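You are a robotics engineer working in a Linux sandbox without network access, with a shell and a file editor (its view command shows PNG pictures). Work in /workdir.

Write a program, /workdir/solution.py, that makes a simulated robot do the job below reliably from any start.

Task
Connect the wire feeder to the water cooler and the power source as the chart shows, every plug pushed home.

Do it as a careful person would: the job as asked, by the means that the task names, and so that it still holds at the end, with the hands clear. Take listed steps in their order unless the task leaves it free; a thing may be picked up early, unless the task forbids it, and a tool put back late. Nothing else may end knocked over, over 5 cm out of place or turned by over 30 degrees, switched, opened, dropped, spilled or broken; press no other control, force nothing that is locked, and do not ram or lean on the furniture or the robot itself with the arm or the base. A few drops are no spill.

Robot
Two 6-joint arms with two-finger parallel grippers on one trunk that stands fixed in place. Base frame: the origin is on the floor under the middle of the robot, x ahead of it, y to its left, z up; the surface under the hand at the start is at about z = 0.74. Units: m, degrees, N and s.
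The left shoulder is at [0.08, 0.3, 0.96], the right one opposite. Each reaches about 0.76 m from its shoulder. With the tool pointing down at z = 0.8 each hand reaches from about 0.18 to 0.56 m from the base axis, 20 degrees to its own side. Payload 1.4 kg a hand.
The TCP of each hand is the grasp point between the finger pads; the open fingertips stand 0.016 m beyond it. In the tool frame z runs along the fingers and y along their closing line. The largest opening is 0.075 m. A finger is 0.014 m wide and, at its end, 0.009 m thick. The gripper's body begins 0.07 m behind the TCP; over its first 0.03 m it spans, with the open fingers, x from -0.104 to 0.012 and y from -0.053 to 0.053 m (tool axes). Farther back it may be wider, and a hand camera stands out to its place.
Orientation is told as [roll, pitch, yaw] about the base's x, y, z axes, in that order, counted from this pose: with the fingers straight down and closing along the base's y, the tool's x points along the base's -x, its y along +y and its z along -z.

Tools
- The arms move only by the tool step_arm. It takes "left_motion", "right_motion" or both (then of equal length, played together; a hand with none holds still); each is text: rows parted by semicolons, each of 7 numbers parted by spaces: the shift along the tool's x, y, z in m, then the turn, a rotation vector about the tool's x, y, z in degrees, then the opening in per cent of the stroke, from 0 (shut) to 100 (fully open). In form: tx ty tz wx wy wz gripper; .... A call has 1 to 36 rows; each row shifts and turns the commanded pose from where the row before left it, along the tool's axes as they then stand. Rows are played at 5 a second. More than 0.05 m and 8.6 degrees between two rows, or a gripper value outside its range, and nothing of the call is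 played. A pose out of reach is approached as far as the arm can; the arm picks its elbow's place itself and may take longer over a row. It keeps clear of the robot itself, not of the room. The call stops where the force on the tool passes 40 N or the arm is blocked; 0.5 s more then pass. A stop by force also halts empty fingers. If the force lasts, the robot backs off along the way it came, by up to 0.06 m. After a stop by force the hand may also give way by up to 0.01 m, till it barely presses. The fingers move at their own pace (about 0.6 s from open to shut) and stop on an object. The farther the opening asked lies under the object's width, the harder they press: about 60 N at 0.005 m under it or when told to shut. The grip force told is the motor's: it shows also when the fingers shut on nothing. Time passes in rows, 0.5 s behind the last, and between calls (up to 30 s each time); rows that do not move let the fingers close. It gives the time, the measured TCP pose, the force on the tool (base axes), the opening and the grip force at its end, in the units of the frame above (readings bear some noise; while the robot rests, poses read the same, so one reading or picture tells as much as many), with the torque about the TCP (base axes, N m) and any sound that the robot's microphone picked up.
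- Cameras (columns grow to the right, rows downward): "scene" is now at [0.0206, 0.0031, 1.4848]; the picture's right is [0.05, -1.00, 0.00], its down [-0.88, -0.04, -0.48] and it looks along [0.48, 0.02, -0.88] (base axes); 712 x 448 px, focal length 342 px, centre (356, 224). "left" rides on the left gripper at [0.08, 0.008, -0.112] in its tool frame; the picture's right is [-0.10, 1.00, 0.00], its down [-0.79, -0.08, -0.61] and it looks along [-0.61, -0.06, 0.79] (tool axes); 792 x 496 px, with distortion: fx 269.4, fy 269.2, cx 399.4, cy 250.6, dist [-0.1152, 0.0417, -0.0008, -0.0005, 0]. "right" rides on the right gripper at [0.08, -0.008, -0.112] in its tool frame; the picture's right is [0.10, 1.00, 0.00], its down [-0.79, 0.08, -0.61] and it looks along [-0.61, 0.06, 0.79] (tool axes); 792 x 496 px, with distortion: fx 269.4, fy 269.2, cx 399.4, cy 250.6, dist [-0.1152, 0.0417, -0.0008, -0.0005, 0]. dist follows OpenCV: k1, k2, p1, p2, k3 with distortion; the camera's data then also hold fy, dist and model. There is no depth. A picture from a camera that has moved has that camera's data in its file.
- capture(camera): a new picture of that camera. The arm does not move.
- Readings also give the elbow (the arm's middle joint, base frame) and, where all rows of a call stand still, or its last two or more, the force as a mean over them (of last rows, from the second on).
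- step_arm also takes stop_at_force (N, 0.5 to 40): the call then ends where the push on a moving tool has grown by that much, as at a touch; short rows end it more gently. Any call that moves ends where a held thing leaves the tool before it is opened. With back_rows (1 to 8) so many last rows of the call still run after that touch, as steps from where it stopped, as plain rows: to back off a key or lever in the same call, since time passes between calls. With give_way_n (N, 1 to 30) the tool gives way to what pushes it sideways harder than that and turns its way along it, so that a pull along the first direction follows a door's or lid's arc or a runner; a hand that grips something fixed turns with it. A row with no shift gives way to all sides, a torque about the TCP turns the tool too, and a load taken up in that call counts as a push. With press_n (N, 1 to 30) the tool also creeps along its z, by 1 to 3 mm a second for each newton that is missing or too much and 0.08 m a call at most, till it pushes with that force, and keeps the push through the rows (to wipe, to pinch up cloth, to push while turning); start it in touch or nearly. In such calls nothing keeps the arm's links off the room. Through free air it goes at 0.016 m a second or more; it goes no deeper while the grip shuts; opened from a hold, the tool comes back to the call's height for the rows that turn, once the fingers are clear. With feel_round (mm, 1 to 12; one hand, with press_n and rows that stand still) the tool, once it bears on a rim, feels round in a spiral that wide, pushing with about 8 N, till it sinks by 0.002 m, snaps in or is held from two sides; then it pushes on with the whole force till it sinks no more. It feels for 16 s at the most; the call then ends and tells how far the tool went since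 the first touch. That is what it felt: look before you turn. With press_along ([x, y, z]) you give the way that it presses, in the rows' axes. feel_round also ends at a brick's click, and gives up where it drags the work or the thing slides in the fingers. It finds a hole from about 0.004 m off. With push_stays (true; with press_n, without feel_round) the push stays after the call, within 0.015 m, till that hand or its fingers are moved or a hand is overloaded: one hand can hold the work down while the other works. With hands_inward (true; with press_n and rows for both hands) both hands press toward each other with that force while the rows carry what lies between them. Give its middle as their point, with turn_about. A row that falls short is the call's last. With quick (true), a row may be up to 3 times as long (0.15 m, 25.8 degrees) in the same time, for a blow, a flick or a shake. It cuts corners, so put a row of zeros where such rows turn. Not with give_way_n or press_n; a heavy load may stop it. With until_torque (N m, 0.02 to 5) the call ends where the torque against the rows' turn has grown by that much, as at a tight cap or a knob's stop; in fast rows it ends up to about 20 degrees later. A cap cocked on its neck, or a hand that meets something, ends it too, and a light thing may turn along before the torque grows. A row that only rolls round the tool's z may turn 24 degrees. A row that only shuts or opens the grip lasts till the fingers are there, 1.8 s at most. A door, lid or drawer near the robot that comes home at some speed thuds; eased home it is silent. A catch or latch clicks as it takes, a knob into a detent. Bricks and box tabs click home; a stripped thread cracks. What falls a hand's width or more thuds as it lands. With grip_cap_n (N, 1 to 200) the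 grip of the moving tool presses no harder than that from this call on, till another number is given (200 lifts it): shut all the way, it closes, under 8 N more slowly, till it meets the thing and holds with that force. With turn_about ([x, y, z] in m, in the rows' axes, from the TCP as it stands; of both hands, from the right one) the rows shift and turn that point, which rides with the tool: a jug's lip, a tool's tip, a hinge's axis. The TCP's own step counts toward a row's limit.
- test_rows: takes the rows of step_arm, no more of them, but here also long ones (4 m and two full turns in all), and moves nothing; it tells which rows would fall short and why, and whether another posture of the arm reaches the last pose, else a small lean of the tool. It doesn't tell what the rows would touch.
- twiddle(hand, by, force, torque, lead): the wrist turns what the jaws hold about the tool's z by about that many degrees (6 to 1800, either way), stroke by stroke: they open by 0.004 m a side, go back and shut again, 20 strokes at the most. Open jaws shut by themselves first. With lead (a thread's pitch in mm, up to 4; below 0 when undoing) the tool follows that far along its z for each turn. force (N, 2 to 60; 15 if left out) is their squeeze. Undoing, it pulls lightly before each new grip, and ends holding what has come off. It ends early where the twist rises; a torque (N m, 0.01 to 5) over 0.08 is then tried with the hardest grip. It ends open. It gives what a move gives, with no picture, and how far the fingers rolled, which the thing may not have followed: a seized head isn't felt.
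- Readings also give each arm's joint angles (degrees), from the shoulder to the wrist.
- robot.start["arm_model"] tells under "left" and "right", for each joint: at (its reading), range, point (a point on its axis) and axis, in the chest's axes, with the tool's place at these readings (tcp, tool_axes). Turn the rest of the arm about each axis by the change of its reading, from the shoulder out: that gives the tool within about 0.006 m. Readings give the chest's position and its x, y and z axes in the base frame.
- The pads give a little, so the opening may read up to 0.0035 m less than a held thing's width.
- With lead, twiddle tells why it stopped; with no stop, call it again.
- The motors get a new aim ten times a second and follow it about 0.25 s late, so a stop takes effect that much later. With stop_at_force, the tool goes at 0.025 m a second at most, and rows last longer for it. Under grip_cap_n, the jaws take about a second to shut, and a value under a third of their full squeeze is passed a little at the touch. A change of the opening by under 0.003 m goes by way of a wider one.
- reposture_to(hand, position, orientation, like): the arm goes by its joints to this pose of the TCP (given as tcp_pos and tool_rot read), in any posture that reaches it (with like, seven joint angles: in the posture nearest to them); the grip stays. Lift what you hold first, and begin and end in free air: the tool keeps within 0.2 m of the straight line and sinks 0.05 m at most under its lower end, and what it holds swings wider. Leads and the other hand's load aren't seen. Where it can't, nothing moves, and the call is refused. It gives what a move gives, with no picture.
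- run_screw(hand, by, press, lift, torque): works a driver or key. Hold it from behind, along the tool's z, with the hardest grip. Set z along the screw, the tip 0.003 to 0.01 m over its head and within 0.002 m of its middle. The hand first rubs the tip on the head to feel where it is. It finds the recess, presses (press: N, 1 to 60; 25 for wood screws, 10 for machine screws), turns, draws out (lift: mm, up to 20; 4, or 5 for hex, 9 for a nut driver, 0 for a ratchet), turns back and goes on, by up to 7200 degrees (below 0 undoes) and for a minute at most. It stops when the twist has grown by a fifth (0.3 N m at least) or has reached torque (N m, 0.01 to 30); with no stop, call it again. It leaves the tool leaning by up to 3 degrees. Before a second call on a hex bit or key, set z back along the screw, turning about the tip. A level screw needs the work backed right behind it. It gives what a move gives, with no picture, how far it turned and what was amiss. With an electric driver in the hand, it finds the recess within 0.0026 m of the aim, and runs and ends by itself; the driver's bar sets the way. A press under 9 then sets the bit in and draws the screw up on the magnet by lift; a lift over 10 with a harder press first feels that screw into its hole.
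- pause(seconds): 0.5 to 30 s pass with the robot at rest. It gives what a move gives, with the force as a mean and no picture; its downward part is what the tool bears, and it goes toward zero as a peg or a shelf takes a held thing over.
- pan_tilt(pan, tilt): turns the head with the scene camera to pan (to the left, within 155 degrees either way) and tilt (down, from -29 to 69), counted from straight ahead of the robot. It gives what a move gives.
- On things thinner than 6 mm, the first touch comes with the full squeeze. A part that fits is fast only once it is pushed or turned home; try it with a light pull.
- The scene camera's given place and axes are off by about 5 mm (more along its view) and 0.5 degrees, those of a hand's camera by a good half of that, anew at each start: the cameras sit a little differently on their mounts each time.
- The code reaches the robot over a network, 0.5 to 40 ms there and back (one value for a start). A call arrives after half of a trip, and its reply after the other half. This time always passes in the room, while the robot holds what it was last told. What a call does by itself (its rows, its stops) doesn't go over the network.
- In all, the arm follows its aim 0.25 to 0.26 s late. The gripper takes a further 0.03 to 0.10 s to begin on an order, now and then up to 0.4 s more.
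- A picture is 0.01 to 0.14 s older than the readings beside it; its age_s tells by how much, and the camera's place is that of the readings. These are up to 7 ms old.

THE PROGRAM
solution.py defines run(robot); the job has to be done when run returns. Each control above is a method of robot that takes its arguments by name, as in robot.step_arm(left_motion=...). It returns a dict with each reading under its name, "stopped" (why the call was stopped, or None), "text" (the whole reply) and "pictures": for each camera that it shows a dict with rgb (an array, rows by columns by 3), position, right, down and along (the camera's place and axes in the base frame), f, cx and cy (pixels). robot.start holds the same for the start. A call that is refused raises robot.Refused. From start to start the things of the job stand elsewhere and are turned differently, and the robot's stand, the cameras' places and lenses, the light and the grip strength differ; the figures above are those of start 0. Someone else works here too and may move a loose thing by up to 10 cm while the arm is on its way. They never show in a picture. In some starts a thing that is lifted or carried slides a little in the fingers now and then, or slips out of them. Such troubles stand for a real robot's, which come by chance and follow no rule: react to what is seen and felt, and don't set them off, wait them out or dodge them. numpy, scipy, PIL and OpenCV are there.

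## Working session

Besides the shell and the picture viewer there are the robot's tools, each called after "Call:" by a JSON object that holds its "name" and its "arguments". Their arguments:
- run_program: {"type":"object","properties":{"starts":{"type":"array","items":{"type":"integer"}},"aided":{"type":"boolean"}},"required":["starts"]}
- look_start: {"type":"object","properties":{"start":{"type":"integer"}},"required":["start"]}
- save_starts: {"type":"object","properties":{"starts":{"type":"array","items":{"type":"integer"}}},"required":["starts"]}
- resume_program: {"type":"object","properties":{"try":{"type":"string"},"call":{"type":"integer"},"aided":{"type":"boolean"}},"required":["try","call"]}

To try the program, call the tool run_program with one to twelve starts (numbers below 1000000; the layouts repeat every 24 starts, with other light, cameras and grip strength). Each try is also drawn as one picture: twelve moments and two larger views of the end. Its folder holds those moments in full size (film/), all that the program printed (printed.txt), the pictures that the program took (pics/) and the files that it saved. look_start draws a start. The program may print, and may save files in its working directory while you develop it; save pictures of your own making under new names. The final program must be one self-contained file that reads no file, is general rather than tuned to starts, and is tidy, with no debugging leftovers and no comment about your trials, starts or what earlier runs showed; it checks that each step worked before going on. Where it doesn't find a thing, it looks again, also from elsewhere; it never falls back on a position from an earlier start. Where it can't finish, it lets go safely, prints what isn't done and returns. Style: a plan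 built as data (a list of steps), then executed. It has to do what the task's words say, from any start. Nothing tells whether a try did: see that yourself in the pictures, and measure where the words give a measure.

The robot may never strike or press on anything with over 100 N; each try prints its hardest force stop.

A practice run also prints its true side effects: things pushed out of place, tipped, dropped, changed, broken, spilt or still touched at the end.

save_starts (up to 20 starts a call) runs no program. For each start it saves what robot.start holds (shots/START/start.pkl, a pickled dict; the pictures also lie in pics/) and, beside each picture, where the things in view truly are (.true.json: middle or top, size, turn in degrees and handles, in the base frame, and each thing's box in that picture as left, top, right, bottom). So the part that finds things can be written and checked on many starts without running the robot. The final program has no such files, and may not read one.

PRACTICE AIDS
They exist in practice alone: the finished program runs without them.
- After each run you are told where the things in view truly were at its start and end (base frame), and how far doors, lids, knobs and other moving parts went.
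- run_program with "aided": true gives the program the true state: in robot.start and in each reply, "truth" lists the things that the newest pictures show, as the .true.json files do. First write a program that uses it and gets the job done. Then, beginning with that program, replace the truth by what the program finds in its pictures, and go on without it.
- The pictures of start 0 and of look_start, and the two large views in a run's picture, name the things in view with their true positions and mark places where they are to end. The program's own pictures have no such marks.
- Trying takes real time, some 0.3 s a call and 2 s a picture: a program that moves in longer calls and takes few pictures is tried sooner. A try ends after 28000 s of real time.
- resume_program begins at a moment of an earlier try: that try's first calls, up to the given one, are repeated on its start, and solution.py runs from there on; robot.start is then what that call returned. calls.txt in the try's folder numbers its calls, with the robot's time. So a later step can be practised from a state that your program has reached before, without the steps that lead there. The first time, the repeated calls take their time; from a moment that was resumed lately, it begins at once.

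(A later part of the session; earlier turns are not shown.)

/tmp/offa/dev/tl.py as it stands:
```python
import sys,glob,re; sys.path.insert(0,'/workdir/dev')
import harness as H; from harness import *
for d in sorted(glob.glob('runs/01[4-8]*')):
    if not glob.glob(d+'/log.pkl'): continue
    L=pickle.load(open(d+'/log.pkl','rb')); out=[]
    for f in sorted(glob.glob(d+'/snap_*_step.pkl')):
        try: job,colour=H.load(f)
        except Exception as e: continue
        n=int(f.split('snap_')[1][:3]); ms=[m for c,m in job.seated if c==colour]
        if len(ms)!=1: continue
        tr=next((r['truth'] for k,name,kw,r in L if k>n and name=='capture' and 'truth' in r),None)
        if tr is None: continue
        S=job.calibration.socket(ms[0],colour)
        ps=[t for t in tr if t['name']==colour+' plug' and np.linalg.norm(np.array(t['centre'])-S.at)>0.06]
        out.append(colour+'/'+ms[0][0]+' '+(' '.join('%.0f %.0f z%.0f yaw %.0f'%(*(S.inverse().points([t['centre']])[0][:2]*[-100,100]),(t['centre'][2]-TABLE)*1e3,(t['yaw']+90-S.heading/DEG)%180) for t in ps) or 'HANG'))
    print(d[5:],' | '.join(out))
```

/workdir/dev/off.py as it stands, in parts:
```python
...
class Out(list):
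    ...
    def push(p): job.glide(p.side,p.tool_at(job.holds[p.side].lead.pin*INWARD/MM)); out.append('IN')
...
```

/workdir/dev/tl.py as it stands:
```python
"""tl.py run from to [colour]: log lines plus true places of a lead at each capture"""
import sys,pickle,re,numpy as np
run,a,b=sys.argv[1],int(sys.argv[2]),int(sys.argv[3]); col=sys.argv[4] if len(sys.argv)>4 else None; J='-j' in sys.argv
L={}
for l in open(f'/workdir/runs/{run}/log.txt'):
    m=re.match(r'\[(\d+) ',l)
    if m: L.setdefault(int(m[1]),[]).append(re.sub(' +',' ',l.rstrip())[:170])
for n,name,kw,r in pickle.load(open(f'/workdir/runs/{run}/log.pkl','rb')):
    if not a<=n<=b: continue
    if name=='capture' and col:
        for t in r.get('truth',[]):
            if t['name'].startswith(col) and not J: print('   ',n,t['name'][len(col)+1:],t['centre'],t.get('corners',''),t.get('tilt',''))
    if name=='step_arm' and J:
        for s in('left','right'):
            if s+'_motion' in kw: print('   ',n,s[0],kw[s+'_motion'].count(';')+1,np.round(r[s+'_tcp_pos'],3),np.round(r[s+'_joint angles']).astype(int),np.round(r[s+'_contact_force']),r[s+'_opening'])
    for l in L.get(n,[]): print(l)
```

```bash
cd /workdir; cat src/p1*.py
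```

```text
"""Connect the wire feeder to the water cooler and the power source as the chart shows.

The job is a list of steps (see make_plan), one for each plug. Lengths are in metres and angles in
radians. The arms' readings are some degrees off, so every picture of the machines' front panels
also refines a calibration, and all planning is done in the calibrated frame.
"""
from contextlib import suppress
from dataclasses import dataclass, field, replace

import cv2
import numpy as np
from scipy.ndimage import maximum_filter1d, median_filter
from scipy.sparse.csgraph import dijkstra
from scipy.spatial.transform import Rotation

MM = 1e-3
DEG = np.pi / 180
UP = np.array([0.0, 0.0, 1.0])

# ------------------------------------------------------------------------------ the things

TABLE = 0.74
SOCKET_ROW = TABLE + 0.055
WALL = 0.32  # from the middle of the cooler to the bench's left end

# The chart: each lead joins two sockets, which are ringed in its colour.
CHART = {
    "blue": (("feeder", "IN"), ("cooler", "OUT")),
    "red": (("feeder", "OUT"), ("cooler", "IN")),
    "green": (("feeder", "GAS"), ("power", "GAS")),
    "grey": (("feeder", "CTRL"), ("power", "CTRL")),
    "black": (("feeder", "PLUS"), ("power", "PLUS")),
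}


@dataclass
class Design:
    """A machine. Places on its front panel are in mm: to the right of its middle, and above its
    lower row of sockets."""
    width: float
    depth: float
    top: float
    paint: str
    sockets: dict
    screws: tuple
    band: tuple
    prints: tuple = ()
    knobs: tuple = ()


MACHINES = {
    "cooler": Design(0.17, 0.24, 0.94, "blue", {"blue": (-40, 0), "red": (40, 0)},
                     screws=(72, -33, 99.5), band=(-78, 78, 111, 137),
                     prints=tuple((-56, 56, v - 2.3, v + 2.3) for v in (56, 65, 74.2, 83.3, 92.3))),
    "feeder": Design(0.29, 0.27, 0.94, "",
                     {"blue": (-110, 0), "red": (-55, 60), "green": (0, 0), "grey": (55, 60),
                      "black": (110, 0)},
                     screws=(131, -33, 99), band=(-136.5, 136.5, 110, 136.5)),
    "power": Design(0.20, 0.30, 0.96, "red", {"green": (-62, 0), "grey": (0, 60), "black": (62, 0)},
                    screws=(86, -33, 118), band=(-92, 92, 127.7, 155),
                    prints=((-75.6, -31.4, 95.3, 116.4),), knobs=((56, 103),)),
}
RING_RADIUS = 19.3 * MM


@dataclass
class Lead:
    """A lead and how its plugs are held. The parts of a plug run from its tip backward, each as
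    (start, end, radius at the start, radius at the end, look) in mm; the last is the cable. The rear is the
    radius of what looks dark when the thickest part is seen from behind."""
    parts: tuple
    radius: float
    rear: float
    pin: float
    hold_at: float
    lean: float

    @property
    def length(self):
        return self.parts[-1][0] * MM

    @property
    def body(self):
        """From where to where, behind the tip, the plug's thickest part runs."""
        return np.array(max(self.parts, key=lambda part: part[2])[:2]) * MM

    @property
    def cable_radius(self):
        return self.parts[-1][2] * MM

    @property
    def look(self):
        return self.parts[-1][4]


def hose(colour):
    return Lead(((0, 14, 3.5, 3.5, "brass"), (14, 23, 8.3, 8.3, "brass"), (23, 56, 9, 9, colour),
                 (56, 68, 4.5, 4.5, colour)), 9 * MM, 9 * MM, 14 * MM, 53 * MM, 47 * DEG)


LEADS = {
    "blue": hose("blue"),
    "red": hose("red"),
    "green": hose("green"),
    "grey": Lead(((0, 14, 8.5, 8.5, "neutral"), (14, 46, 11.7, 11.7, "light"), (46, 62, 8.5, 6, "dark"),
                  (62, 74, 4.5, 4.5, "light")), 12 * MM, 9.2 * MM, 14 * MM, 50 * MM, 48.5 * DEG),
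    "black": Lead(((0, 20, 6, 6, "brass"), (20, 64, 12.5, 12.5, "dark"), (64, 82, 9.7, 6.5, "dark"),
                   (82, 94, 5, 5, "dark")), 13 * MM, 12.6 * MM, 20 * MM, 62 * MM, 46 * DEG),
}
CABLE_LENGTH = 0.444
STIFF_END = 0.04  # so much of a cable goes straight on from where it is held
BEND_LENGTH = 0.105  # along so much of a hanging cable its slant falls to a third

# ------------------------------------------------------------------------------ geometry


def unit(v):
    return v / np.linalg.norm(v, axis=-1, keepdims=True)


def wrapped(angle):
    return (angle + np.pi) % (2 * np.pi) - np.pi


def spin(axis, angle):
    """Rotation matrices about one coordinate axis."""
    angle = np.asarray(angle, float)
    i, j = (axis + 1) % 3, (axis + 2) % 3
    m = np.zeros(angle.shape + (3, 3))
    m[..., axis, axis] = 1
    m[..., i, i] = m[..., j, j] = np.cos(angle)
    m[..., j, i] = np.sin(angle)
    m[..., i, j] = -np.sin(angle)
    return m


def turn(vector):
    return Rotation.from_rotvec(vector).as_matrix()


def turn_vector(matrix):
    return Rotation.from_matrix(matrix).as_rotvec()


def apply(axes, v):
    return (axes @ np.asarray(v, float)[..., None])[..., 0]


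def grid(*ranges):
    """All combinations of the given values, one to a row."""
    return np.stack(np.meshgrid(*ranges, indexing="ij"), -1).reshape(-1, len(ranges))


@dataclass
class Pose:
    """A place and three axes (the matrix's columns), or an array of them."""
    at: np.ndarray
    axes: np.ndarray

    def __post_init__(self):
        if self.at.shape != self.axes.shape[:-1]:
            shape = np.broadcast_shapes(self.at.shape, self.axes.shape[:-1])
            self.at, self.axes = np.broadcast_to(self.at, shape), np.broadcast_to(self.axes, shape + (3,))

    def __matmul__(self, other):
        return Pose(self.at + apply(self.axes, other.at), self.axes @ other.axes)

    def __getitem__(self, index):
        return Pose(self.at[index], self.axes[index])

    def inverse(self):
        back = np.swapaxes(self.axes, -1, -2)
        return Pose(-apply(back, self.at), back)

    def points(self, local):
        return self.at[..., None, :] + np.asarray(local, float) @ np.swapaxes(self.axes, -1, -2)

    def moved(self, shift):
        return Pose(self.at + shift, self.axes)

    def nudged(self, twist):
        """Shifted and turned by six numbers in its own axes."""
        return self @ Pose(np.asarray(twist, float)[..., :3], turn(np.asarray(twist, float)[..., 3:]))

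    def toward(self, other, share):
        share = np.asarray(share, float)[..., None]
        return Pose(self.at + share * (other.at - self.at),
                    self.axes @ turn(share * turn_vector(self.axes.T @ other.axes)))

    @property
    def ahead(self):
        return self.axes[..., 0]

    @property
    def heading(self):
        return np.arctan2(self.axes[..., 1, 0], self.axes[..., 0, 0])


def distances(points, others):
    """From each point to each of the others."""
    squares = np.square(points).sum(-1)[..., None] + np.square(others).sum(-1) - 2 * points @ others.T
    return np.sqrt(squares.clip(0))


def level(x, y, z, heading):
    x, y, z, heading = np.broadcast_arrays(x, y, z, heading)
    return Pose(np.stack([x, y, z], -1).astype(float), spin(2, heading))


def on_panel(places):
    """Panel places (mm) in the panel's frame, whose x points into the machine."""
    places = np.asarray(places, float) * MM
    return np.stack([0 * places[..., 0], -places[..., 0], places[..., 1]], -1)


def tool_axes(heading, lean, roll=0.0):
    """Fingers down, leaning toward the heading and rolled about it; the jaws close across it."""
    return spin(2, heading) @ spin(0, roll) @ spin(1, np.pi - np.asarray(lean, float))


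@dataclass
class Box:
    pose: Pose
    low: tuple
    high: tuple

    def distance(self, points):
        middle, half = np.add(self.high, self.low) / 2, np.subtract(self.high, self.low) / 2
        out = np.abs((points - self.pose.at) @ self.pose.axes - middle) - half
        return np.linalg.norm(np.maximum(out, 0), axis=-1) + np.minimum(out.max(-1), 0)

    def hit_by(self, origin, rays):
        """How far each ray goes before it enters the box (infinite if it misses)."""
        origin = (origin - self.pose.at) @ self.pose.axes
        rays = rays @ self.pose.axes + 1e-9
        a, b = (self.low - origin) / rays, (self.high - origin) / rays
        enter, leave = np.minimum(a, b).max(-1), np.maximum(a, b).min(-1)
        return np.where((enter < leave) & (enter > 0), enter, np.inf)


# ------------------------------------------------------------------------------ the robot

SIDES = {"left": 1, "right": -1}
STROKE = 0.075
UPPER_ARM, FOREARM, FOREARM_BEND, WRIST_LINK = 0.26405, 0.25224, 13.76 * DEG, 0.0741
WRIST_TO_TCP = np.array([0.0441, 0.0, 0.1662])
JOINT_RANGE = np.array([[-140, 140], [-88, 118], [21, 175], [-88, 88], [2, 178], [-118, 118]]) * DEG
JOINT_STIFFNESS = np.array([400, 400, 400, 20, 20, 20])
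BASE = level(0, 0, 0, 0)
TRUNK = (Box(BASE, (-0.09, -0.44, 0.805), (0.16, 0.44, 0.862)),
         Box(BASE, (-0.12, -0.12, 0.0), (0.10, 0.12, 0.81)),
         Box(BASE, (-0.12, -0.05, 0.86), (0.03, 0.05, 1.40)))
SHOULDERS = tuple(Box(level(0.06, 0.3 * way, 0.86, 0), (-0.05, -0.05, 0), (0.06, 0.05, 0.1)) for way in (-1, 1))

# Balls (x, y, z, radius in mm, tool frame) that fill one finger, from its pad, and the gripper.
FINGER_BALLS = MM * np.array([
    (0, 4, 11, 7), (-2, 7, -10, 9), (-22, 6, -10, 8), (-4, 12, -36, 12), (-28, 12, -36, 12),
    (-50, 8, -34, 9), (-1, 17, -56, 9), (-45, 17, -56, 9), (-70, 8, -47, 8), (-93, 5, -56, 8),
    (-93, 18, -56, 8)])
GRIPPER_BALLS = MM * np.array(
    [(x, y, -74, 11) for x in (-6, -35, -64, -92) for y in (-43, -15, 15, 43)]
    + [(-88, 0, -92, 16), (-44, 0, -105, 30), (-44, 0, -140, 30), (-44, 0, -175, 30),
       (20, 0, -118, 8), (50, 0, -118, 8), (85, 0, -118, 16)])
WRIST_BALLS = MM * np.array(
    [(x, 22 * np.cos(a), 22 * np.sin(a), 16) for x in (-60, -88) for a in np.arange(6) * np.pi / 3]
    + [(-45, 0, -40, 22), (0, -15, -74, 36), (0, 15, -74, 36)])


def skeleton(side, q):
    """The shoulder, the forearm's frame at the elbow, the wrist's frame and the tool."""
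    q1, q2, q3, q4, q5, q6 = np.moveaxis(np.asarray(q, float), -1, 0)
    plane = spin(2, -q1)
    shoulder = np.array([0.06, 0.3 * SIDES[side], 0.96]) + 0.02 * plane[..., 0]
    elbow = Pose(shoulder + UPPER_ARM * (plane @ spin(1, q2))[..., 2], plane @ spin(1, q2 + q3))
    wrist_axes = plane @ spin(1, q2 + q3 + q4)
    wrist = Pose(elbow.at + FOREARM * (plane @ spin(1, q2 + q3 - FOREARM_BEND))[..., 2]
                 + WRIST_LINK * wrist_axes[..., 2], wrist_axes)
    axes = wrist_axes @ spin(0, np.pi / 2 - q5) @ spin(2, -q6)
    return shoulder, elbow, wrist, Pose(wrist.at + axes @ WRIST_TO_TCP, axes)


def forward(side, q):
    return skeleton(side, q)[-1]


def backward(side, tool):
    """The joint angles for a tool pose, elbow up. Where it is too far away, the elbow is stretched beyond its range."""
    wrist = tool.at - tool.axes @ WRIST_TO_TCP - [0.06, 0.3 * SIDES[side], 0.96]
    azimuth = np.arctan2(wrist[..., 1], wrist[..., 0])
    m = spin(2, -azimuth) @ tool.axes
    pitch = np.arctan2(m[..., 0, 2], m[..., 2, 2])
    out = np.hypot(wrist[..., 0], wrist[..., 1]) - 0.02 - WRIST_LINK * np.sin(pitch)
    up = wrist[..., 2] - WRIST_LINK * np.cos(pitch)
    bend = np.arccos(np.clip((out ** 2 + up ** 2 - UPPER_ARM ** 2 - FOREARM ** 2) / (2 * UPPER_ARM * FOREARM), -1, 1))
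    q2 = np.arctan2(out, up) - np.arctan2(FOREARM * np.sin(bend), UPPER_ARM + FOREARM * np.cos(bend))
    q3 = bend + FOREARM_BEND
    return np.stack([-azimuth, q2, q3, wrapped(pitch - q2 - q3), np.pi / 2 + np.arcsin(np.clip(m[..., 1, 2], -1, 1)),
                     -np.arctan2(m[..., 1, 0], m[..., 1, 1])], -1)


def overstretched(q):
    return q[..., 2] < FOREARM_BEND + 1e-6


def hand_balls(opening):
    finger = FINGER_BALLS + [0, opening / 2, 0, 0]
    return np.vstack([finger, finger * [1, -1, 1, 1], GRIPPER_BALLS])


def arm_balls(side, q, opening):
    """Centres and radii of balls that fill an arm: the hand's first, the upper arm's last."""
    shoulder, elbow, wrist, tool = skeleton(side, q)
    hand = hand_balls(opening)
    forearm = [(-0.06, 0, z) for z in (0.2, 0.15, 0.1, 0.05)] + [(-0.02, 0, 0)]
    upper = shoulder[..., None, :] + np.array([[0.8], [0.6], [0.4], [0.2]]) * (elbow.at - shoulder)[..., None, :]
    centres = [tool.points(hand[:, :3]), wrist.points(WRIST_BALLS[:, :3]), elbow.points(forearm), upper]
    radii = [hand[:, 3], WRIST_BALLS[:, 3], [0.035, 0.035, 0.038, 0.055, 0.068], [0.04] * 4]
    return np.concatenate(centres, -2), np.concatenate(radii)
```

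```bash
cd /workdir/dev; cat harness.py; cat off.py; cat build.py
```

```text
"""dev harness: logs calls, snapshots the job; solution.py sets options and calls run"""
import sys,pickle,time,copy,functools,traceback,io,builtins
sys.path.insert(0,'/workdir/dev')
import sol; from sol import *
np.set_printoptions(precision=4,suppress=True,linewidth=200)
class Proxy:
    def __init__(s,robot,n=0):
        s.r=robot; s.start=robot.start; s.Refused=robot.Refused; s.n=n; s.log=[]; s.last=robot.start; s.truth=robot.start.get('truth')
    def __getattr__(s,name):
        if name.startswith('__'): raise AttributeError(name)
        def call(**kw):
            r=getattr(s.r,name)(**kw); s.n+=1
            if 'time_s' in r: s.last=r
            if 'truth' in r and name=='capture': s.truth=r['truth']
            s.log.append((s.n,name,kw,{k:v for k,v in r.items() if k!='pictures'}))
            for l in r['text'].split('\n'):
                if l and not l.startswith(('left_','right_','time_s','chest','head','truth','left joints','right joints','picture','stops so')) and name!='capture': say('   |',l[:120])
            return r
        return call
P=None; LOG=[None]; FAIL=[]
def say(*a):
    if LOG[0] is None: LOG[0]=open('log.txt','w')
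    print(f'[{P.n} {P.last["time_s"]:.0f}s]',*a,file=LOG[0],flush=True)
def told(*a): say('!!',*a); FAIL.append(a)
class Pk(pickle.Pickler):
    def persistent_id(s,o):
        if o is P: return 'robot'
        if isinstance(o,(Bench,View)): return 'none'
class Un(pickle.Unpickler):
    def persistent_load(s,i): return P if i=='robot' else None
def snap(job,tag,extra=None):
    with open(f'snap_{P.n:03d}_{tag}.pkl','wb') as f: Pk(f).dump((job,extra))
def load(f): return Un(open(f,'rb')).load()
def wrap(cls,name,before=None,after=None):
    f=getattr(cls,name)
    def g(self,*a,**k):
        if before: before(self,*a,**k)
        r=f(self,*a,**k)
        if after: after(self,r,*a,**k)
        return r
    setattr(cls,name,g)
def tplug(colour,near):
    c=[t for t in (P.truth or []) if t['name']==colour+' plug' and 'centre' in t]
    return min(c,key=lambda t:np.linalg.norm(np.array(t['centre'])-near)) if c else None
def cmp(colour,plug):
    c=plug.at-plug.ahead*LEADS[colour].length/2; t=tplug(colour,c)
    return '' if t is None else "T(%.0f %.1f %.1f)"%tuple((np.array(t['centre'])-c)@plug.axes*1e3)+f" tilt {t['tilt']}"
def fr(p):
    q=JOB[0].calibration.panel('feeder').inverse()@p; return f'{-q.at[0]*100:.0f}/{q.at[1]*100:+.0f}@{q.heading/DEG:.0f}'
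def hs(h): return f"{h.side[0].upper()} {fr(h.spine)} s{h.behind*1e3:.0f}{' flip' if h.flip else ''} l{h.lean/DEG:.0f} r{h.roll/DEG:.0f} m{h.merit*1e3:.0f} match {h.sighting.match:.2f}"
def ts(side,tool):
    j=JOB[0]; p=tool@j.holds[side].in_hand; return f'{side[0].upper()} {fr(p)} h{(p.at[2]-TABLE)*100:.0f}'+(f' dip{-np.arcsin(np.clip(p.ahead[2],-1,1))/DEG:.0f}' if abs(p.ahead[2])>0.1 else '')+(f' r{np.arctan2(p.axes[2,1],p.axes[2,2])/DEG:.0f}' if abs(p.axes[2,1])>0.1 else '')
VERB=[0]
def hooks():
    sol.print=told
    wrap(Job,'choose_hold',after=lambda j,h,*a:h or say('nohold')); wrap(Job,'choose_hold',after=lambda j,h,*a:h and say('hold',hs(h),cmp(h.colour,h.sighting.plug)))
    wrap(Job,'aim_again',after=lambda j,h,h0:(AIM.__setitem__(0,h),say('aimed' if h is not h0 else 'BLIND',np.round((h0.spine.inverse()@h.spine).at[:2]*1e3,1),f'{(h.spine.heading-h0.spine.heading)/DEG:.1f}',cmp(h.colour,h.spine@level(h.behind,0,0,0)) if h.ready else '')))
    def grip(b,r,side,o):
        if o==0 and not AIM[0]: say('shut',b.opening[side])
        if o==0 and AIM[0]:
            j=JOB[0]; h=AIM[0]; t=h.tools_at(h.spine)[0]; e=t.inverse()@j.tool(side); say('shut',b.opening[side],'F',b.force[side],'tool err',np.round((j.tool(side).at-t.at)@h.spine.axes*1e3,1),np.round(turn_vector(e.axes)/DEG,1))
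    wrap(Body,'set_grip',after=grip)
    def lk(j,v,cam,*a,**k):
        if cam!='scene':
            d=j.drift[cam]; t=j.calibration.true_tool(cam,j.body.read[cam])
            if VERB[0]>1 or not v.anchored: say('look',cam,v.anchored,'drift',np.round(((d@t).at-t.at)*1e3,1),np.round(turn_vector(d.axes)/DEG,2),np.round(j.calibration.state[Calibration.SLOTS[cam]][:6]/DEG,1))
        elif not v.anchored: say('look scene',v.anchored)
        snap(j,'look',(cam,v.pose))
    wrap(Job,'look',after=lk)
    def ph(p):
        j=p.job; side,mouth,held=p.side,p.mouth,p.plug; h=j.holds[side]; snap(j,'push',(side,h.lead,mouth,held)); PUSH[:]=[side,mouth,held]; say('push',side[0].upper()+h.machine[0],'roll',round(np.arcsin(mouth.axes[2,1])/DEG),'held',np.round((nominal_plug(h.lead).inverse()@held).at*1e3,1),cmp(h.colour,j.tool(side)@held))
    def done(*a):
        if TIPS: say('   tips',''.join(TIPS))
        PUSH.clear(); TIPS.clear()
    wrap(Push,'run',before=lambda p,*a:ph(p),after=done); wrap(Push,'find_rim',after=lambda p,r:TIPS.append(' rim %.1f'%(r*1e3))); wrap(Push,'drive',before=lambda p,r:TIPS.append(' [%.1f %.1f %.1f:'%((p.tip[0]-r)*1e3,*p.tip[1:]*1e3)),after=lambda p,d,r:TIPS.append(' =%.1f]'%(d*1e3)))
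    def pl(b,r,paths,*a,**k):
        if PUSH and TIPS and TIPS[-1][-1] in ':)':
            side=PUSH[0]; TIPS.append('(%.1f %.1f %.1f %.0fN)'%(*((JOB[0].tool(side)@PUSH[2]).at-PUSH[1].at)@spin(2,PUSH[1].heading)*1e3,-b.force[side]@PUSH[1].ahead))
    wrap(Body,'play',after=pl)
    wrap(Job,'free_hands',before=done)
    def go(j,goals,**k):
        if set(goals)&set(j.holds): say('carry',' '.join(ts(s,t) for s,t in goals.items()))
    wrap(Job,'go',before=go)
    wrap(Job,'put_down',before=lambda j,h:say('down',h.side[0].upper()))
    wrap(Job,'hoist',before=lambda j,h:say('hoist',h.side[0].upper()))
    wrap(Job,'let_go',before=lambda j,h:say('letgo',h.side[0].upper()))
    wrap(Job,'take_hanging',before=lambda j,h:(AIM.__setitem__(0,None),say('take',other(h.side)[0].upper())),after=lambda j,r,h:say('taken',j.body.opening[other(h.side)],np.round((nominal_plug(h.lead).inverse()@j.holds[other(h.side)].plug).at*1e3,1)))
    wrap(Job,'view',after=lambda j,v,*a,**k:(setattr(v,'n',P.n),setattr(v,'raw',v.pose)))
    orise=sol.held_plug
    def ro(view,lead,plug):
        p=orise(view,lead,plug); d=plug.inverse()@p; r=d.at[2]; colour=[c for c in LEADS if LEADS[c] is lead][0]; say('rise %.1f/%.0f'%(r*1e3,d.ahead[2]/DEG),cmp(colour,p),'est %.0f'%(90+p.ahead[2]/DEG)); pickle.dump((colour,plug,view.pose,view.camera,JOB[0].calibration.mount,JOB[0].body.opening,r,tplug(colour,plug.at)),open(f'rise_{P.n:03d}.pkl','wb')); return p
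    sol.held_plug=ro
    wrap(Job,'unplug',before=lambda j,c:(AIM.__setitem__(0,None),say('unplug')))
    def pb(p,rim): PUSH[:]=[p.side,p.mouth,p.plug]; TIPS.append(' pull:')
    wrap(Push,'pull',before=pb)
    wrap(Job,'reach_for_hanging',after=lambda j,r,h:say('hangs',np.round((r.at-j.hanging(h.side).at[-1])*100)))
    ofit=sol.fit_hanging
    def fh(sights,lead,guess,doubt):
        plug,cab,m=ofit(sights,lead,guess,doubt); colour=[c for c in LEADS if LEADS[c] is lead][0]; d=guess.inverse()@plug; mid=level(-lead.length/2,0,0,0)
        say('fit',len(sights),'m%.2f'%m,'moved',np.round((mid.inverse()@d@mid).at*1e3,1),np.round(turn_vector(d.axes)[1:]/DEG,1),'tilt %.1f'%(np.arccos(-plug.ahead[2])/DEG),'b%.1f'%(-(plug.inverse()@cab).ahead[2]/DEG),''.join(str(getattr(s.view,'anchored',''))[:1] for s in sights),cmp(colour,plug))
        pickle.dump((colour,guess,plug,sights[-1].view.pose,sights[-1].view.camera,JOB[0].calibration.mount,JOB[0].tool(sights[-1].view.camera),[(s.view.n,s.view.pose,s.view.raw,getattr(s.view,'anchored',None)) for s in sights]),open(f'fit_{P.n:03d}.pkl','wb')); return plug,cab,m
    sol.fit_hanging=fh
    wrap(Job,'get_bearings',after=lambda j,r:say('arms',j.arms,'mounted',j.mounted))
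    def cn(j,colour):
        if sum(c==colour for c,_ in j.seated)<2: say('==',colour,f'real {time.time()-T0:.0f}')
    def ch(j,colour):
        snap(j,'step',colour)
        if time.time()-T0>LIMIT[0]: raise TimeoutError
    wrap(Job,'next_move',before=ch)
    def att(j,action,*a):
        def g(*a):
            try: action(*a)
            except ValueError: traceback.print_exc(file=LOG[0]); raise
        return oatt(j,g,*a)
    oatt=Job.attempt; Job.attempt=att
    wrap(Job,'connect',before=cn); wrap(Job,'lay_out',before=cn)
    wrap(Job,'__init__',after=lambda j,*a:JOB.__setitem__(0,j))
AIM=[None]
JOB=[None];TIPS=[];PUSH=[];T0=time.time();LIMIT=[1e9]
def start(robot,resume=None,verbose=0):
    global P
    VERB[0]=verbose; hooks()
    P=Proxy(robot,int(resume.split('snap_')[1].split('_')[0]) if resume else 0)
    if resume: JOB[0],extra=load(resume); return JOB[0],extra
    return None,None
def judge(job):
    P.capture(camera='scene'); out=[]
    for colour,lead in LEADS.items():
        for m,_ in CHART[colour]:
            s=job.calibration.socket(m,colour); c=s.at+s.ahead*(lead.pin-lead.length/2); t=tplug(colour,c)
            e=None if t is None else (np.array(t['centre'])-c)@s.axes*1e3
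            ok=e is not None and np.abs(e).max()<5; say('end',colour,m,(colour,m) in job.seated,None if e is None else e.round(1))
            if not ok or (colour,m) not in job.seated: out.append(colour+'/'+m[0])
    return out
def run(robot,verbose=1,limit=1200):
    LIMIT[0]=limit; start(robot,None,verbose)
    try: sol.run(P)
    except TimeoutError: print('TIMEOUT')
    except Exception: traceback.print_exc(file=LOG[0]); print(traceback.format_exc()[-400:])
    finally:
        miss=judge(JOB[0]) if P.truth else '?'; print('seated',len(JOB[0].seated),'missing',miss,'setbacks',len(FAIL),f'real {time.time()-T0:.0f} cpu {time.process_time():.0f}'); finish()
def finish(): pickle.dump(P.log,open('log.pkl','wb'))
"""offline: the whole job with ideal arms and a follow-the-leader rope. off.py [-v] starts"""
import sys; sys.path.insert(0,'/workdir/dev')
from e1 import *
import sol, harness as H, pickle, time, re
V='-v' in sys.argv; HO='-h' in sys.argv
STEP=0.01
class FB:
    def __init__(s,W): s.W=W; s.im={}; s.found={}
    def plugs(s,lead):
        c=[k for k in LEADS if LEADS[k] is lead][0]; return [(s.W.plug(c,e),0.7) for e in (0,1) if (c,e) not in s.W.fixed]
    def sighting(s,lead,plug,match):
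        c=[k for k in LEADS if LEADS[k] is lead][0]; r=s.W.rope[c]
        if np.linalg.norm(r[0]-plug.at[:2])>0.01: r=r[::-1]
        on=np.arange(lead.pin+0.014,lead.length-0.004,0.008); behind=np.r_[on,lead.length+SPINE_STEP*np.arange(1,37)]
        S=np.arange(len(r))*STEP; f=lambda b:np.stack([np.interp(b,S,r[:,0]),np.interp(b,S,r[:,1])],-1)
        p=f(behind); d=f(behind-0.01)-f(behind+0.01)
        p[:len(on)]=plug.at[:2]-on[:,None]*plug.ahead[:2]; d[:len(on)]=plug.ahead[:2]
        return Sighting(plug,match,level(p[:,0],p[:,1],TABLE+np.where(behind<lead.length,lead.radius,lead.cable_radius),np.arctan2(d[:,1],d[:,0])),behind,np.ones(len(behind),bool),s)
    def lost_ends(s,lead): return []
    def shows(s,look,points):
        if look not in s.im:
            im=-np.ones((1000,1000),np.float32)
            for c in LEADS:
                if LEADS[c].look==look: cv2.polylines(im,[np.rint(s.W.rope[c]*500+[200,500]).astype(np.int32)],False,1.0,5)
            s.im[look]=im
        return sample(s.im[look],points[...,:2]*500+[200,500])
    clutter=Bench.clutter; ends=Bench.ends
class World:
    def __init__(s,n,job):
        T={}
        for cam in('scene','left','right'):
            for t in truth(n,cam): T[(t['name'],tuple(np.round(t.get('centre',[0]),2)))]=t
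        F=job.calibration.panel('feeder'); s.rope={}; s.fixed={}
        for c,l in LEADS.items():
            ps=sorted([np.array(k[1][:2]) for k in T if k[0]==c+' plug'],key=lambda p:-p@F.axes[:2,1])
            if len(ps)<2: ps=[ps[0]+0.52*F.axes[:2,1],ps[0]]
            m=(ps[0]+ps[-1])/2; d=unit(ps[-1]-ps[0]); N=round((CABLE_LENGTH+2*l.length)/STEP)+1
            s.rope[c]=m+(np.arange(N)-(N-1)/2)[:,None]*STEP*d
    def fine(s,c): r=s.rope[c]; return np.vstack([r,(r[1:]+r[:-1])/2])
    def plug(s,c,e):
        r=s.rope[c][::1-2*e]; d=r[0]-r[6]; return level(*r[0],TABLE+LEADS[c].radius,np.arctan2(d[1],d[0]))
    def drag(s,c,e,spine,behind):
        r=s.rope[c][::1-2*e]; k=max(round(behind/STEP)+3,9)
        r[:k]=spine.at[:2]+(behind-np.arange(k)*STEP)[:,None]*unit(spine.ahead[:2])
        if (c,1-e) in s.fixed:
            a,b=r[k-1].copy(),r[-9].copy(); ta=unit(r[k-1]-r[k-2]); tb=unit(r[-8]-r[-9]); t=np.linspace(0,1,len(r)-9-k+2)[:,None]; L=len(t)*STEP*1.1
            r[k-1:-8]=(2*t**3-3*t**2+1)*a+(t**3-2*t**2+t)*L*ta+(3*t**2-2*t**3)*b+(t**3-t**2)*L*tb
        else:
            for i in range(k,len(r)): r[i]=r[i-1]+STEP*unit(unit(r[i]-r[i-1])+0.15*unit(r[i-1]-r[i-2]))
class Out(list):
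    def append(s,x):
        if V: print(f'[{time.process_time():.0f}]',x,end=', ',flush=True)
        else: list.append(s,x)
def run(n):
    class R: Refused=Exception
    r=R(); r.start=pickle.load(open(f'/workdir/shots/{n}/start.pkl','rb')); job=Job(r); H.JOB[0]=job; job.arms=list(SIDES)
    job.look('scene',r.start['pictures']['scene']); st=true_state(n); job.calibration.state[:9]=np.where(st!=0,st,job.calibration.state[:9]); W=World(n,job); out=Out(); B=job.body; rows=[0]
    for s in SIDES: B.read[s]=forward(s,PARKED)
    def play(paths,**k):
        if HO and len(paths)==2 and len(job.holds)==2:
            import hk
            x=None; o={s:[] for s in SIDES}
            for i,poses in enumerate(zip(*paths.values())):
                T={s:job.calibration.true_tool(s,p) for s,p in zip(paths,poses)}
                p,x=hk.rod(*[job.holds[s].outlet(T[s]@job.holds[s].in_hand) for s in SIDES],job.cable,x)
                for s,pp in zip(SIDES,(p,p[::-1])):
                    q=hk.passing(job.holds[s],T[s],pp)
                    if q and i%2==0: o[s].append('%d,%d'%q)
            for s in SIDES:
                if o[s]: print('\n      ',s[0],*o[s],end=' ')
        for poses in zip(*paths.values()):
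            rows[0]+=1
            for s,p in zip(paths,poses): B.read[s]=B.aim[s]=p
    B.play=play; cur=[None]
    def grip(s,o): B.grip[s]=o; B.opening[s]=o or 2*cur[0].radius-0.002
    B.set_grip=grip
    co=job.close_on
    def close(h,p): cur[0]=h; co(h,p); W.rope[h.colour]=W.rope[h.colour]*0+[2,2]+np.arange(len(W.rope[h.colour]))[:,None]*[0.01,0]
    job.close_on=close
    job.look=lambda *a,**k:None; job.watch_hanging=lambda s,l,p:p; job.view=lambda s:None; sol.Sight=lambda v:None; sol.rise_of=lambda *a:0
    sol.fit_hanging=lambda sights,lead,plug,doubt:(plug,plug@level(-lead.length,0,0,0),0.7)
    job.bench=lambda cam:FB(W)
    def aim(h): out.append(H.hs(h).split(' match')[0] if V else H.hs(h)[:2]); return h
    job.aim_again=aim
    def push(p): job.glide(p.side,p.tool_at(job.holds[p.side].lead.pin*INWARD/MM)); out.append('IN')
    Push.run=push
    go=job.go
    def go2(goals,**k):
        r0=rows[0]; t=time.process_time()
        try: go(goals)
        finally:
            if V and set(goals)&set(job.holds): out.append('>'+' '.join(H.ts(s,t) for s,t in goals.items())+f' #{rows[0]-r0}')
    job.go=go2
    pd=job.put_down
    def pd2(h):
        out.append('down'); pd(h); sp=job.tool(h.side)@h.in_hand; r=W.rope[h.colour]
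        r[:]=sp.at[:2]+(h.behind-np.arange(len(r))*STEP)[:,None]*sp.ahead[:2]
    job.put_down=pd2
    for name in ('hoist','let_go','take_hanging'):
        def mk(name,f):
            def g(h): out.append(name[:4]); f(h)
            return g
        setattr(job,name,mk(name,getattr(job,name)))
    sol.MOVES=8; sol.print=lambda *a:out.append('!!'+a[0][-30:])
    t=time.process_time()
    for a,*d in make_plan()[1:3 if HO else 7]:
        out.append(('\n  ' if V else '| ')+d[0])
        getattr(job,a)(*d)
    print(n,len(job.seated),f'{time.process_time()-t:.0f}s rows {rows[0]}',(', ' if V else ' ').join(out),flush=True)
for n in sys.argv[1:]:
    if n[0]!='-': run(int(n))
import glob,sys
src=''.join(open(f).read() for f in sorted(glob.glob('/workdir/src/p*.py'))).rstrip('\n')+'\n'
open('/workdir/dev/sol.py','w').write(src)
if 'final' in sys.argv: open('/workdir/solution.py','w').write(src)
```

```bash
cd /workdir/dev; python3 - <<'E'
s=open('off.py').read()
s=s.replace("sol.rise_of=lambda *a:0","sol.held_plug=lambda v,l,p:p").replace("def push(p):","def push(p,strokes):")
open('off.py','w').write(s)
E
(python3 off.py -v 0 > a.txt 2>&1 &) ; python3 off.py -v 12 > b.txt 2>&1; sleep 5; cat a.txt b.txt
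```

```text
[2] 
  black, [3] L 32/+24@88 s34 l0 r30 m-8, [3] hois, [5] >L 21/-12@104 h70 dip-60 r-165 #28, [5] take, [5] let_, [5] >L 19/+16@59 h43 dip-20 r-45 R 20/-23@-46 h42 r45 #14, [7] >R 13/+3@-16 h67 dip-50 r45 L 21/+13@89 h22 dip45 #11, [7] take, [8] >R 20/-23@-46 h42 r45 L 20/+14@44 h42 r-45 #14, [8] >L 9/-6@0 h6 R 27/-46@-101 h7 #10, [8] IN, [8] >R 14/-26@-17 h6 r-45 #13, [8] IN, [8] 
  green, [9] R 19/-42@-94 s28 l0 r0 m13, [9] hois, [11] >R 29/-56@-121 h56 dip-20 r75 #12, [11] >R 24/+6@-136 h67 dip-75 r-150 #24, [11] take, [11] let_, [12] >R 21/-24@-61 h42 dip-20 r45 L 21/+12@44 h42 r-45 #16, [13] >L 16/-21@-16 h64 dip-60 r-15 R 20/-26@-76 h21 dip45 r15 #11, [13] take, [14] >L 21/+12@44 h42 r-45 R 22/-22@-46 h42 r45 #14, [14] >L 8/+4@0 h6 R 17/-32@-61 h10 #9, [14] IN, [14] >R 12/-23@-17 h6 #8, [14] IN, [15] 
  grey, [16] L 26/+8@90 s28 flip l0 r0 m13, [16] hois, [18] >L 18/+25@74 h54 r-90 #13, [18] >L 10/-9@29 h62 dip-20 r-120 #9, [18] take, [18] let_, [19] >L 21/+16@89 h42 r-60 R 21/-22@-46 h42 r45 #14, [21] >R 17/+7@14 h64 dip-50 r15 L 21/+12@59 h23 dip30 r-15 #10, [21] take, [22] >R 21/-22@-46 h42 r45 L 20/+13@44 h42 r-45 #14, [22] >L 8/-2@-0 h12 R 21/-40@-81 h7 #9, [22] IN, [22] >R 14/-29@-17 h12 #9, [22] IN, [22] 
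  red, [24] L 14/+40@83 s28 l0 r0 m13, [24] down, [24] >L 24/+42@89 h7 #3, [25] 
  blue, [26] L 12/+35@89 s28 l-20 r0 m12, [26] hois, [28] >L 20/+11@104 h62 dip-75 r-135 #18, [28] >L 21/-13@104 h66 dip-60 r-165 #6, [28] take, [29] let_, [29] >L 20/+14@59 h42 dip-20 r-60 R 22/-22@-46 h42 r45 #14, [32] >R 14/+8@-1 h63 dip-50 r30 L 23/+16@104 h23 dip30 #12, [32] take, [33] >R 22/-22@-46 h42 r45 L 21/+12@44 h42 r-45 #14, [33] >R 8/+7@0 h6 L 27/+42@109 h7 #12, [33] IN, [33] >L 14/+25@-2 h6 #16, [33] IN, [33] 
  red, [35] L 24/+43@89 s36 l0 r0 m12, [35] hois, [38] >L 25/+49@119 h56 dip-20 r-75 #12, [38] >L 20/-17@104 h66 dip-75 r-150 #18, [38] take, [38] let_, [39] >L 20/+14@59 h42 dip-20 r-45 R 22/-22@-46 h42 r45 #14, [41] >R 14/+8@-1 h63 dip-50 r30 L 21/+14@89 h21 dip45 #11, [41] take, [42] >R 22/-22@-46 h42 r45 L 21/+12@44 h42 r-45 #14, [42] >R 8/+2@0 h12 L 24/+38@99 h7 #10, [42] IN, [43] >L 14/+25@-2 h6 #17, [43] IN, 0 10 41s rows 921 
[2] 
  black, [3] R 18/-26@-90 s34 l0 r15 m9, [3] hois, [5] >R 25/-7@-135 h70 dip-60 #20, [5] take, [5] let_, [5] >R 48/-30@-105 h43 dip-20 r45 L 21/-2@-0 h42 r-45 #16, [7] >L 14/-28@15 h68 dip-60 r-60 R 22/-37@-105 h22 dip45 r30 #9, [7] take, [15] >L 21/-2@-0 h42 r-45 R 47/-28@-90 h42 r45 #0, [15] !!Setback: there is no clear way, [21] >L 21/-2@-0 h42 r-45 R 47/-28@-90 h42 r45 #0, [21] !!Setback: there is no clear way, [24] >L 21/-2@-0 h42 r-45 R 47/-28@-90 h42 r45 #32, [24] >L 9/-6@-0 h6 R 21/-46@-80 h7 #15, [24] IN, [24] >R 7/-28@-7 h6 #10, [24] IN, [25] 
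  green, [26] L 3/-17@85 s260 flip l0 r15 m-16, [26] hois, [28] >L 10/+2@45 h33 r-45 #14, [28] >L 13/-25@30 h42 dip-40 r-45 #7, [28] take, [28] let_, [31] >L 29/-7@30 h42 r-60 R 42/-21@-75 h42 r45 #17, [40] >R 17/-6@-75 h64 dip-60 r60 L 20/-4@-135 h42 dip60 r135 #0, [40] !!Setback: there is no clear way, [40] let_, [41] >L 29/-7@30 h42 r-60 R 42/-21@-75 h42 r45 #0, [45] >R 17/-6@-60 h64 dip-60 r45 L 22/-4@-150 h42 dip60 r120 #22, [45] take, [46] >R 47/-26@-90 h42 r45 L 23/-2@0 h42 r-45 #14, [46] >L 8/+4@0 h6 R 21/-32@-70 h7 #14, [46] IN, [46] >R 5/-24@-7 h6 #9, [46] IN, [47] 
  grey, [48] L 20/+13@87 s28 flip l-20 r0 m12, [48] hois, [50] >L 6/+11@15 h57 dip-20 r-120 #20, [50] >L 9/-32@-15 h65 dip-40 r-120 #11, [50] take, [50] let_, [54] >L 20/-1@15 h43 dip-20 r-45 R 47/-27@-90 h42 r45 #31, [56] >R 16/-8@-60 h64 dip-50 r60 L 20/+5@90 h21 dip45 r15 #15, [56] take, [57] >R 47/-27@-90 h42 r45 L 22/-2@-0 h42 r-45 #14, [58] >L 8/-2@-0 h12 R 21/-40@-90 h7 #15, [58] IN, [58] >R 6/-31@-7 h12 #12, [58] IN, [58] 
  red, [60] L 12/+20@100 s104 flip l-20 r15 m5, [60] down, [61] >L 17/+46@110 h7 #10, [61] 
  blue, [63] L 12/+42@102 s28 l0 r0 m13, [63] hois, [65] >L 20/+4@-90 h62 dip-75 r30 #26, [65] >L 19/-26@75 h67 dip-75 r-150 #7, [65] take, [66] let_, [69] >L 21/-1@15 h42 dip-20 r-45 R 47/-26@-90 h42 r45 #32, [71] >R 15/-2@-15 h64 dip-75 L 15/+4@60 h21 dip45 r-15 #12, [71] take, [83] >R 47/-26@-90 h42 r45 L 23/-2@0 h42 r-45 #0, [83] !!Setback: there is no clear way, [92] >R 47/-26@-90 h42 r45 L 23/-2@0 h42 r-45 #31, [92] >R 8/+7@-0 h6 L 21/+46@120 h10 #0, [92] !!tback: a place is out of reach, [93] >R 47/-26@-90 h42 r45 L 23/-2@0 h42 r-45 #0, [93] >R 8/+7@-0 h6 L 21/+46@120 h10 #0, [93] !!tback: a place is out of reach, [93] >R 47/-26@-90 h42 r45 L 23/-2@0 h42 r-45 #0, [93] >R 8/+7@-0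 h6 L 21/+46@120 h10 #0, [93] !!tback: a place is out of reach, [94] >R 47/-26@-90 h42 r45 L 23/-2@0 h42 r-45 #0, [94] >R 8/+7@-0 h6 L 21/+46@120 h10 #0, [94] !!tback: a place is out of reach, [94] let_, [94] >R 47/-26@-90 h42 r45 L 23/-2@0 h42 r-45 #0, [97] >L 14/-31@-15 h64 dip-60 r-30 R 18/-32@-60 h22 dip60 r60 #9, [97] down, [98] >L 9/-35@-75 h46 dip-60 #5, [98] >L 6/-23@-15 h44 dip-60 r-15 #7, [98] >L 3/-12@0 h37 dip-40 r-30 #4, [98] >L 8/+47@90 h7 #18, [98] 
  red, [100] L 19/+52@111 s36 l40 r0 m11, [100] hois, [102] >L 4/+12@15 h53 r-60 #15, [102] >L 17/-30@-15 h66 dip-75 r-60 #11, [102] take, [102] let_, [104] >L 21/-2@0 h42 r-45 R 47/-26@-90 h42 r45 #33, [107] >R 17/-6@-60 h64 dip-60 r45 L 20/+1@90 h19 dip75 r30 #12, [107] take, [108] >R 47/-26@-90 h42 r45 L 23/-2@0 h42 r-45 #14, [108] >R 8/+2@0 h12 L 15/+42@110 h7 #0, [108] !!tback: a place is out of reach, [108] >R 47/-26@-90 h42 r45 L 23/-2@0 h42 r-45 #0, [108] >R 8/+2@0 h12 L 15/+42@110 h7 #0, [108] !!tback: a place is out of reach, [109] >R 47/-26@-90 h42 r45 L 23/-2@0 h42 r-45 #0, [109] >R 8/+2@0 h12 L 15/+42@110 h7 #0, [109] !!tback: a place is out of reach, [110] >R 47/-26@-90 h42 r45 L 23/-2@0 h42 r-45 #0, [110] >R 8/+2@0 h12 L 15/+42@110 h7 #0, [110] !!tback: a place is out of reach, [110] >R 47/-26@-90 h42 r45 L 23/-2@0 h42 r-45 #0, [110] >R 8/+2@0 h12 L 15/+42@110 h7 #0, [110] !!tback: a place is out of reach, [110] let_, [111] >R 47/-26@-90 h42 r45 L 23/-2@0 h42 r-45 #0, [113] >L 15/-32@-30 h64 dip-60 r-30 R 19/-32@-75 h22 dip60 r45 #9, [113] down, [114] >L 8/-36@-60 h46 dip-60 #5, [114] >L 7/-24@-15 h44 dip-60 r-15 #5, [114] >L 1/-7@30 h33 r-30 #10, [114] >L 14/+47@90 h7 #19, 12 6 112s rows 1201 
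```

```bash
cd /workdir/dev; python3 tl.py 033_start52 372 415 -j | cut -c1-220; python3 sm.py '033_start52' 360 420
```

```text
[372 716s] hold R 20/+3@-89 s28 flip l0 r0 m13 match 0.79 T(1 -1.1 1.0) tilt 92
    373 r 16 [ 0.335 -0.049  0.825] [ 47  32   0  99  45  89 -49] [-2. -2.  0.] 0.0369
[374 724s] aimed [-0. -0.7] -1.9
    375 r 3 [ 0.335 -0.039  0.796] [ 48  37   0  99  41  89 -47] [0. 0. 1.] 0.0369
    376 r 8 [ 0.336 -0.034  0.761] [ 48  42   0  99  36  89 -46] [-1. -3.  1.] 0.0369
    377 r 2 [ 0.336 -0.033  0.761] [ 48  42   0  99  35  89 -46] [0. 0. 1.] 0.0223
[377 729s] shut 0.0223 F [0.1 0.2 0.6] tool err [0.5 2.1 1.4] [0.2 0.2 0.1]
    378 r 3 [ 0.334 -0.047  0.823] [ 47  33   0  99  45  89 -47] [-0.  0. -2.] 0.0223
[378 730s] hoist R
[378 730s] carry R 0/+13@-16 h62 dip-20 r120
    379 r 36 [0.496 0.039 1.322] [ 29  17   0  87 -44  46 -87] [-4. -2. -4.] 0.0225
    380 r 5 [0.514 0.05  1.374] [ 28  34   0  61 -53  40 -80] [-4. -1. -2.] 0.0225
[380 742s] take L
    381 l 21 [0.388 0.198 0.964] [-11  27   0 105  68  31  65] [ 0. -0.  0.] 0.0751
[382 747s] fit 1 m0.82 moved [-8.1 -8.5 16.6] [7. 2.2] tilt 7.4 b1.2 T(11 0.9 -5.2) tilt 7
[384 751s] fit 1 m0.81 moved [ 3. -5.7 -3.6] [7.3 2.7] tilt 7.8 b0.4 T(9 -1.6 -6.9) tilt 6
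[386 754s] fit 1 m0.75 moved [-4.8 -0.9 6.9] [8.7 2.8] tilt 9.2 b0.8 T(15 -2.5 -8.9) tilt 6
[386 754s] hangs [1. 1. 1.]
    387 l 23 [0.384 0.171 0.968] [ -6   4   0 135  21  32 118] [ 1.  0. -1.] 0.0751
[387 757s] | left hand out of reach, approached as far as the arm can: row 5 (row 5: joint 6 at its end (1 is at the shoulder); short
    389 l 19 [0.384 0.172 0.968] [ -6   4   0 135  21  32 117] [-1.  0. -0.] 0.0751
[389 758s] | left hand out of reach, approached as far as the arm can: row 1 (row 1: joint 6 at its end (1 is at the shoulder); short
    391 l 19 [0.385 0.173 0.968] [ -6   3   0 134  22  32 117] [-0. -1. -0.] 0.0751
[391 760s] | left hand out of reach, approached as far as the arm can: row 1 (row 1: joint 6 at its end (1 is at the shoulder); short
[392 760s] fit 3 m0.90 moved [2.1 1.5 0.3] [1.3 5.1] tilt 12.0 b0.3 TTT T(13 6.6 2.1) tilt 6
    393 l 26 [0.385 0.174 0.968] [ -6   3   0 134  22  32 117] [-1. -0. -0.] 0.0751
[393 763s] | left hand out of reach, approached as far as the arm can: row 1 (row 1: joint 6 at its end (1 is at the shoulder); short
    394 l 2 [0.384 0.174 0.968] [ -6   3   0 135  21  32 118] [ 0.  0. -1.] 0.0
[394 764s] shut 0.0
[394 764s] !! Setback: the fingers did not close on it alone
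    395 l 2 [0.384 0.174 0.968] [ -6   3   0 135  21  32 118] [0. 0. 0.] 0.0151
    396 l 25 [0.384 0.174 0.968] [ -6   3   0 135  22  32 118] [-2. -1.  0.] 0.0151
[396 766s] | left hand out of reach, approached as far as the arm can: row 1 (row 1: joint 6 at its end (1 is at the shoulder); short
    397 l 21 [0.374 0.298 1.204] [  1 -15   0  78  62  91   1] [-1.  2. -2.] 0.0151
[397 771s] hoist R
[397 771s] carry R -0/+12@-16 h59 r90
    398 r 11 [0.524 0.042 1.347] [ 27  26   0  46  13  41 -93] [5. 3. 2.] 0.0225
[398 776s] take L
    399 l 20 [0.374 0.196 0.966] [-11  25   0 108  69  32  65] [2. 1. 0.] 0.075
[400 781s] fit 1 m0.72 moved [ 0.2 -14.5 7.4] [2. 3.8] tilt 4.9 b-0.7 T(6 -0.7 -4.2) tilt 6
[402 785s] fit 1 m0.76 moved [ 5.8 -2.8 -2.3] [1.2 4.2] tilt 5.0 b-1.9 T(1 0.3 -1.1) tilt 6
[402 785s] hangs [ 1. 0. -0.]
    403 l 22 [0.369 0.164 0.965] [ -5   0   0 138  20  34 118] [ 2.  0. -0.] 0.075
[403 787s] | left hand out of reach, approached as far as the arm can: row 4 (row 4: joint 6 at its end (1 is at the shoulder); short
    405 l 18 [0.369 0.165 0.965] [ -5   0   0 138  20  34 117] [ 1. -0. -1.] 0.075
[405 789s] | left hand out of reach, approached as far as the arm can: row 1 (row 1: joint 6 at its end (1 is at the shoulder); short
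    407 l 18 [0.367 0.166 0.965] [ -5  -1   0 139  20  34 118] [2. 0. 0.] 0.075
[407 790s] | left hand out of reach, approached as far as the arm can: row 1 (row 1: joint 6 at its end (1 is at the shoulder); short
[408 790s] fit 3 m0.69 moved [-10.3 -4.7 -3.7] [1.1 6.8] tilt 6.4 b2.7 TTT T(12 5.0 3.0) tilt 6
    409 l 25 [0.368 0.167 0.965] [ -5   0   0 139  20  34 118] [-1. -2. -1.] 0.075
[409 794s] | left hand out of reach, approached as far as the arm can: row 1 (row 1: joint 6 at its end (1 is at the shoulder); short
    410 l 2 [0.368 0.167 0.965] [ -5   0   0 138  20  34 117] [ 0. -0.  0.] 0.0
[410 795s] shut 0.0
[410 795s] !! Setback: the fingers did not close on it alone
    411 l 2 [0.368 0.167 0.965] [ -5   0   0 138  20  34 117] [ 1. -0.  2.] 0.0147
    412 l 24 [0.368 0.168 0.965] [ -5   0   0 138  21  34 117] [-1. -1.  0.] 0.0147
[412 797s] | left hand out of reach, approached as far as the arm can: row 1 (row 1: joint 6 at its end (1 is at the shoulder); short
    413 l 21 [0.374 0.3   1.206] [  0 -15   0  78  62  91   0] [-2.  1. -3.] 0.0147
[413 802s] hoist R
[413 802s] carry R 4/+10@-31 h62 dip-20 r120
    414 r 11 [0.476 0.014 1.377] [ 30  14   0  87 -49  54 -95] [2. 1. 2.] 0.0225
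[414 807s] take L
    415 l 20 [0.375 0.196 0.964] [-11  27   0 105  72  32  61] [ 2.  3. -0.] 0.0747
##### 033_start52 down [372] R 20/+3@-89 s28 flip m13 0.79 hoist takeL380...[1,1,1] SHORT SHORT SHORT (m0.90) SHORT !!394 the fingers did not close on it alone; SHORT hoist takeL398..[1,0,-0] SHORT SHORT SHORT (m0.69) SHORT !!" SHORT hoist takeL414..[1,0,1]
```

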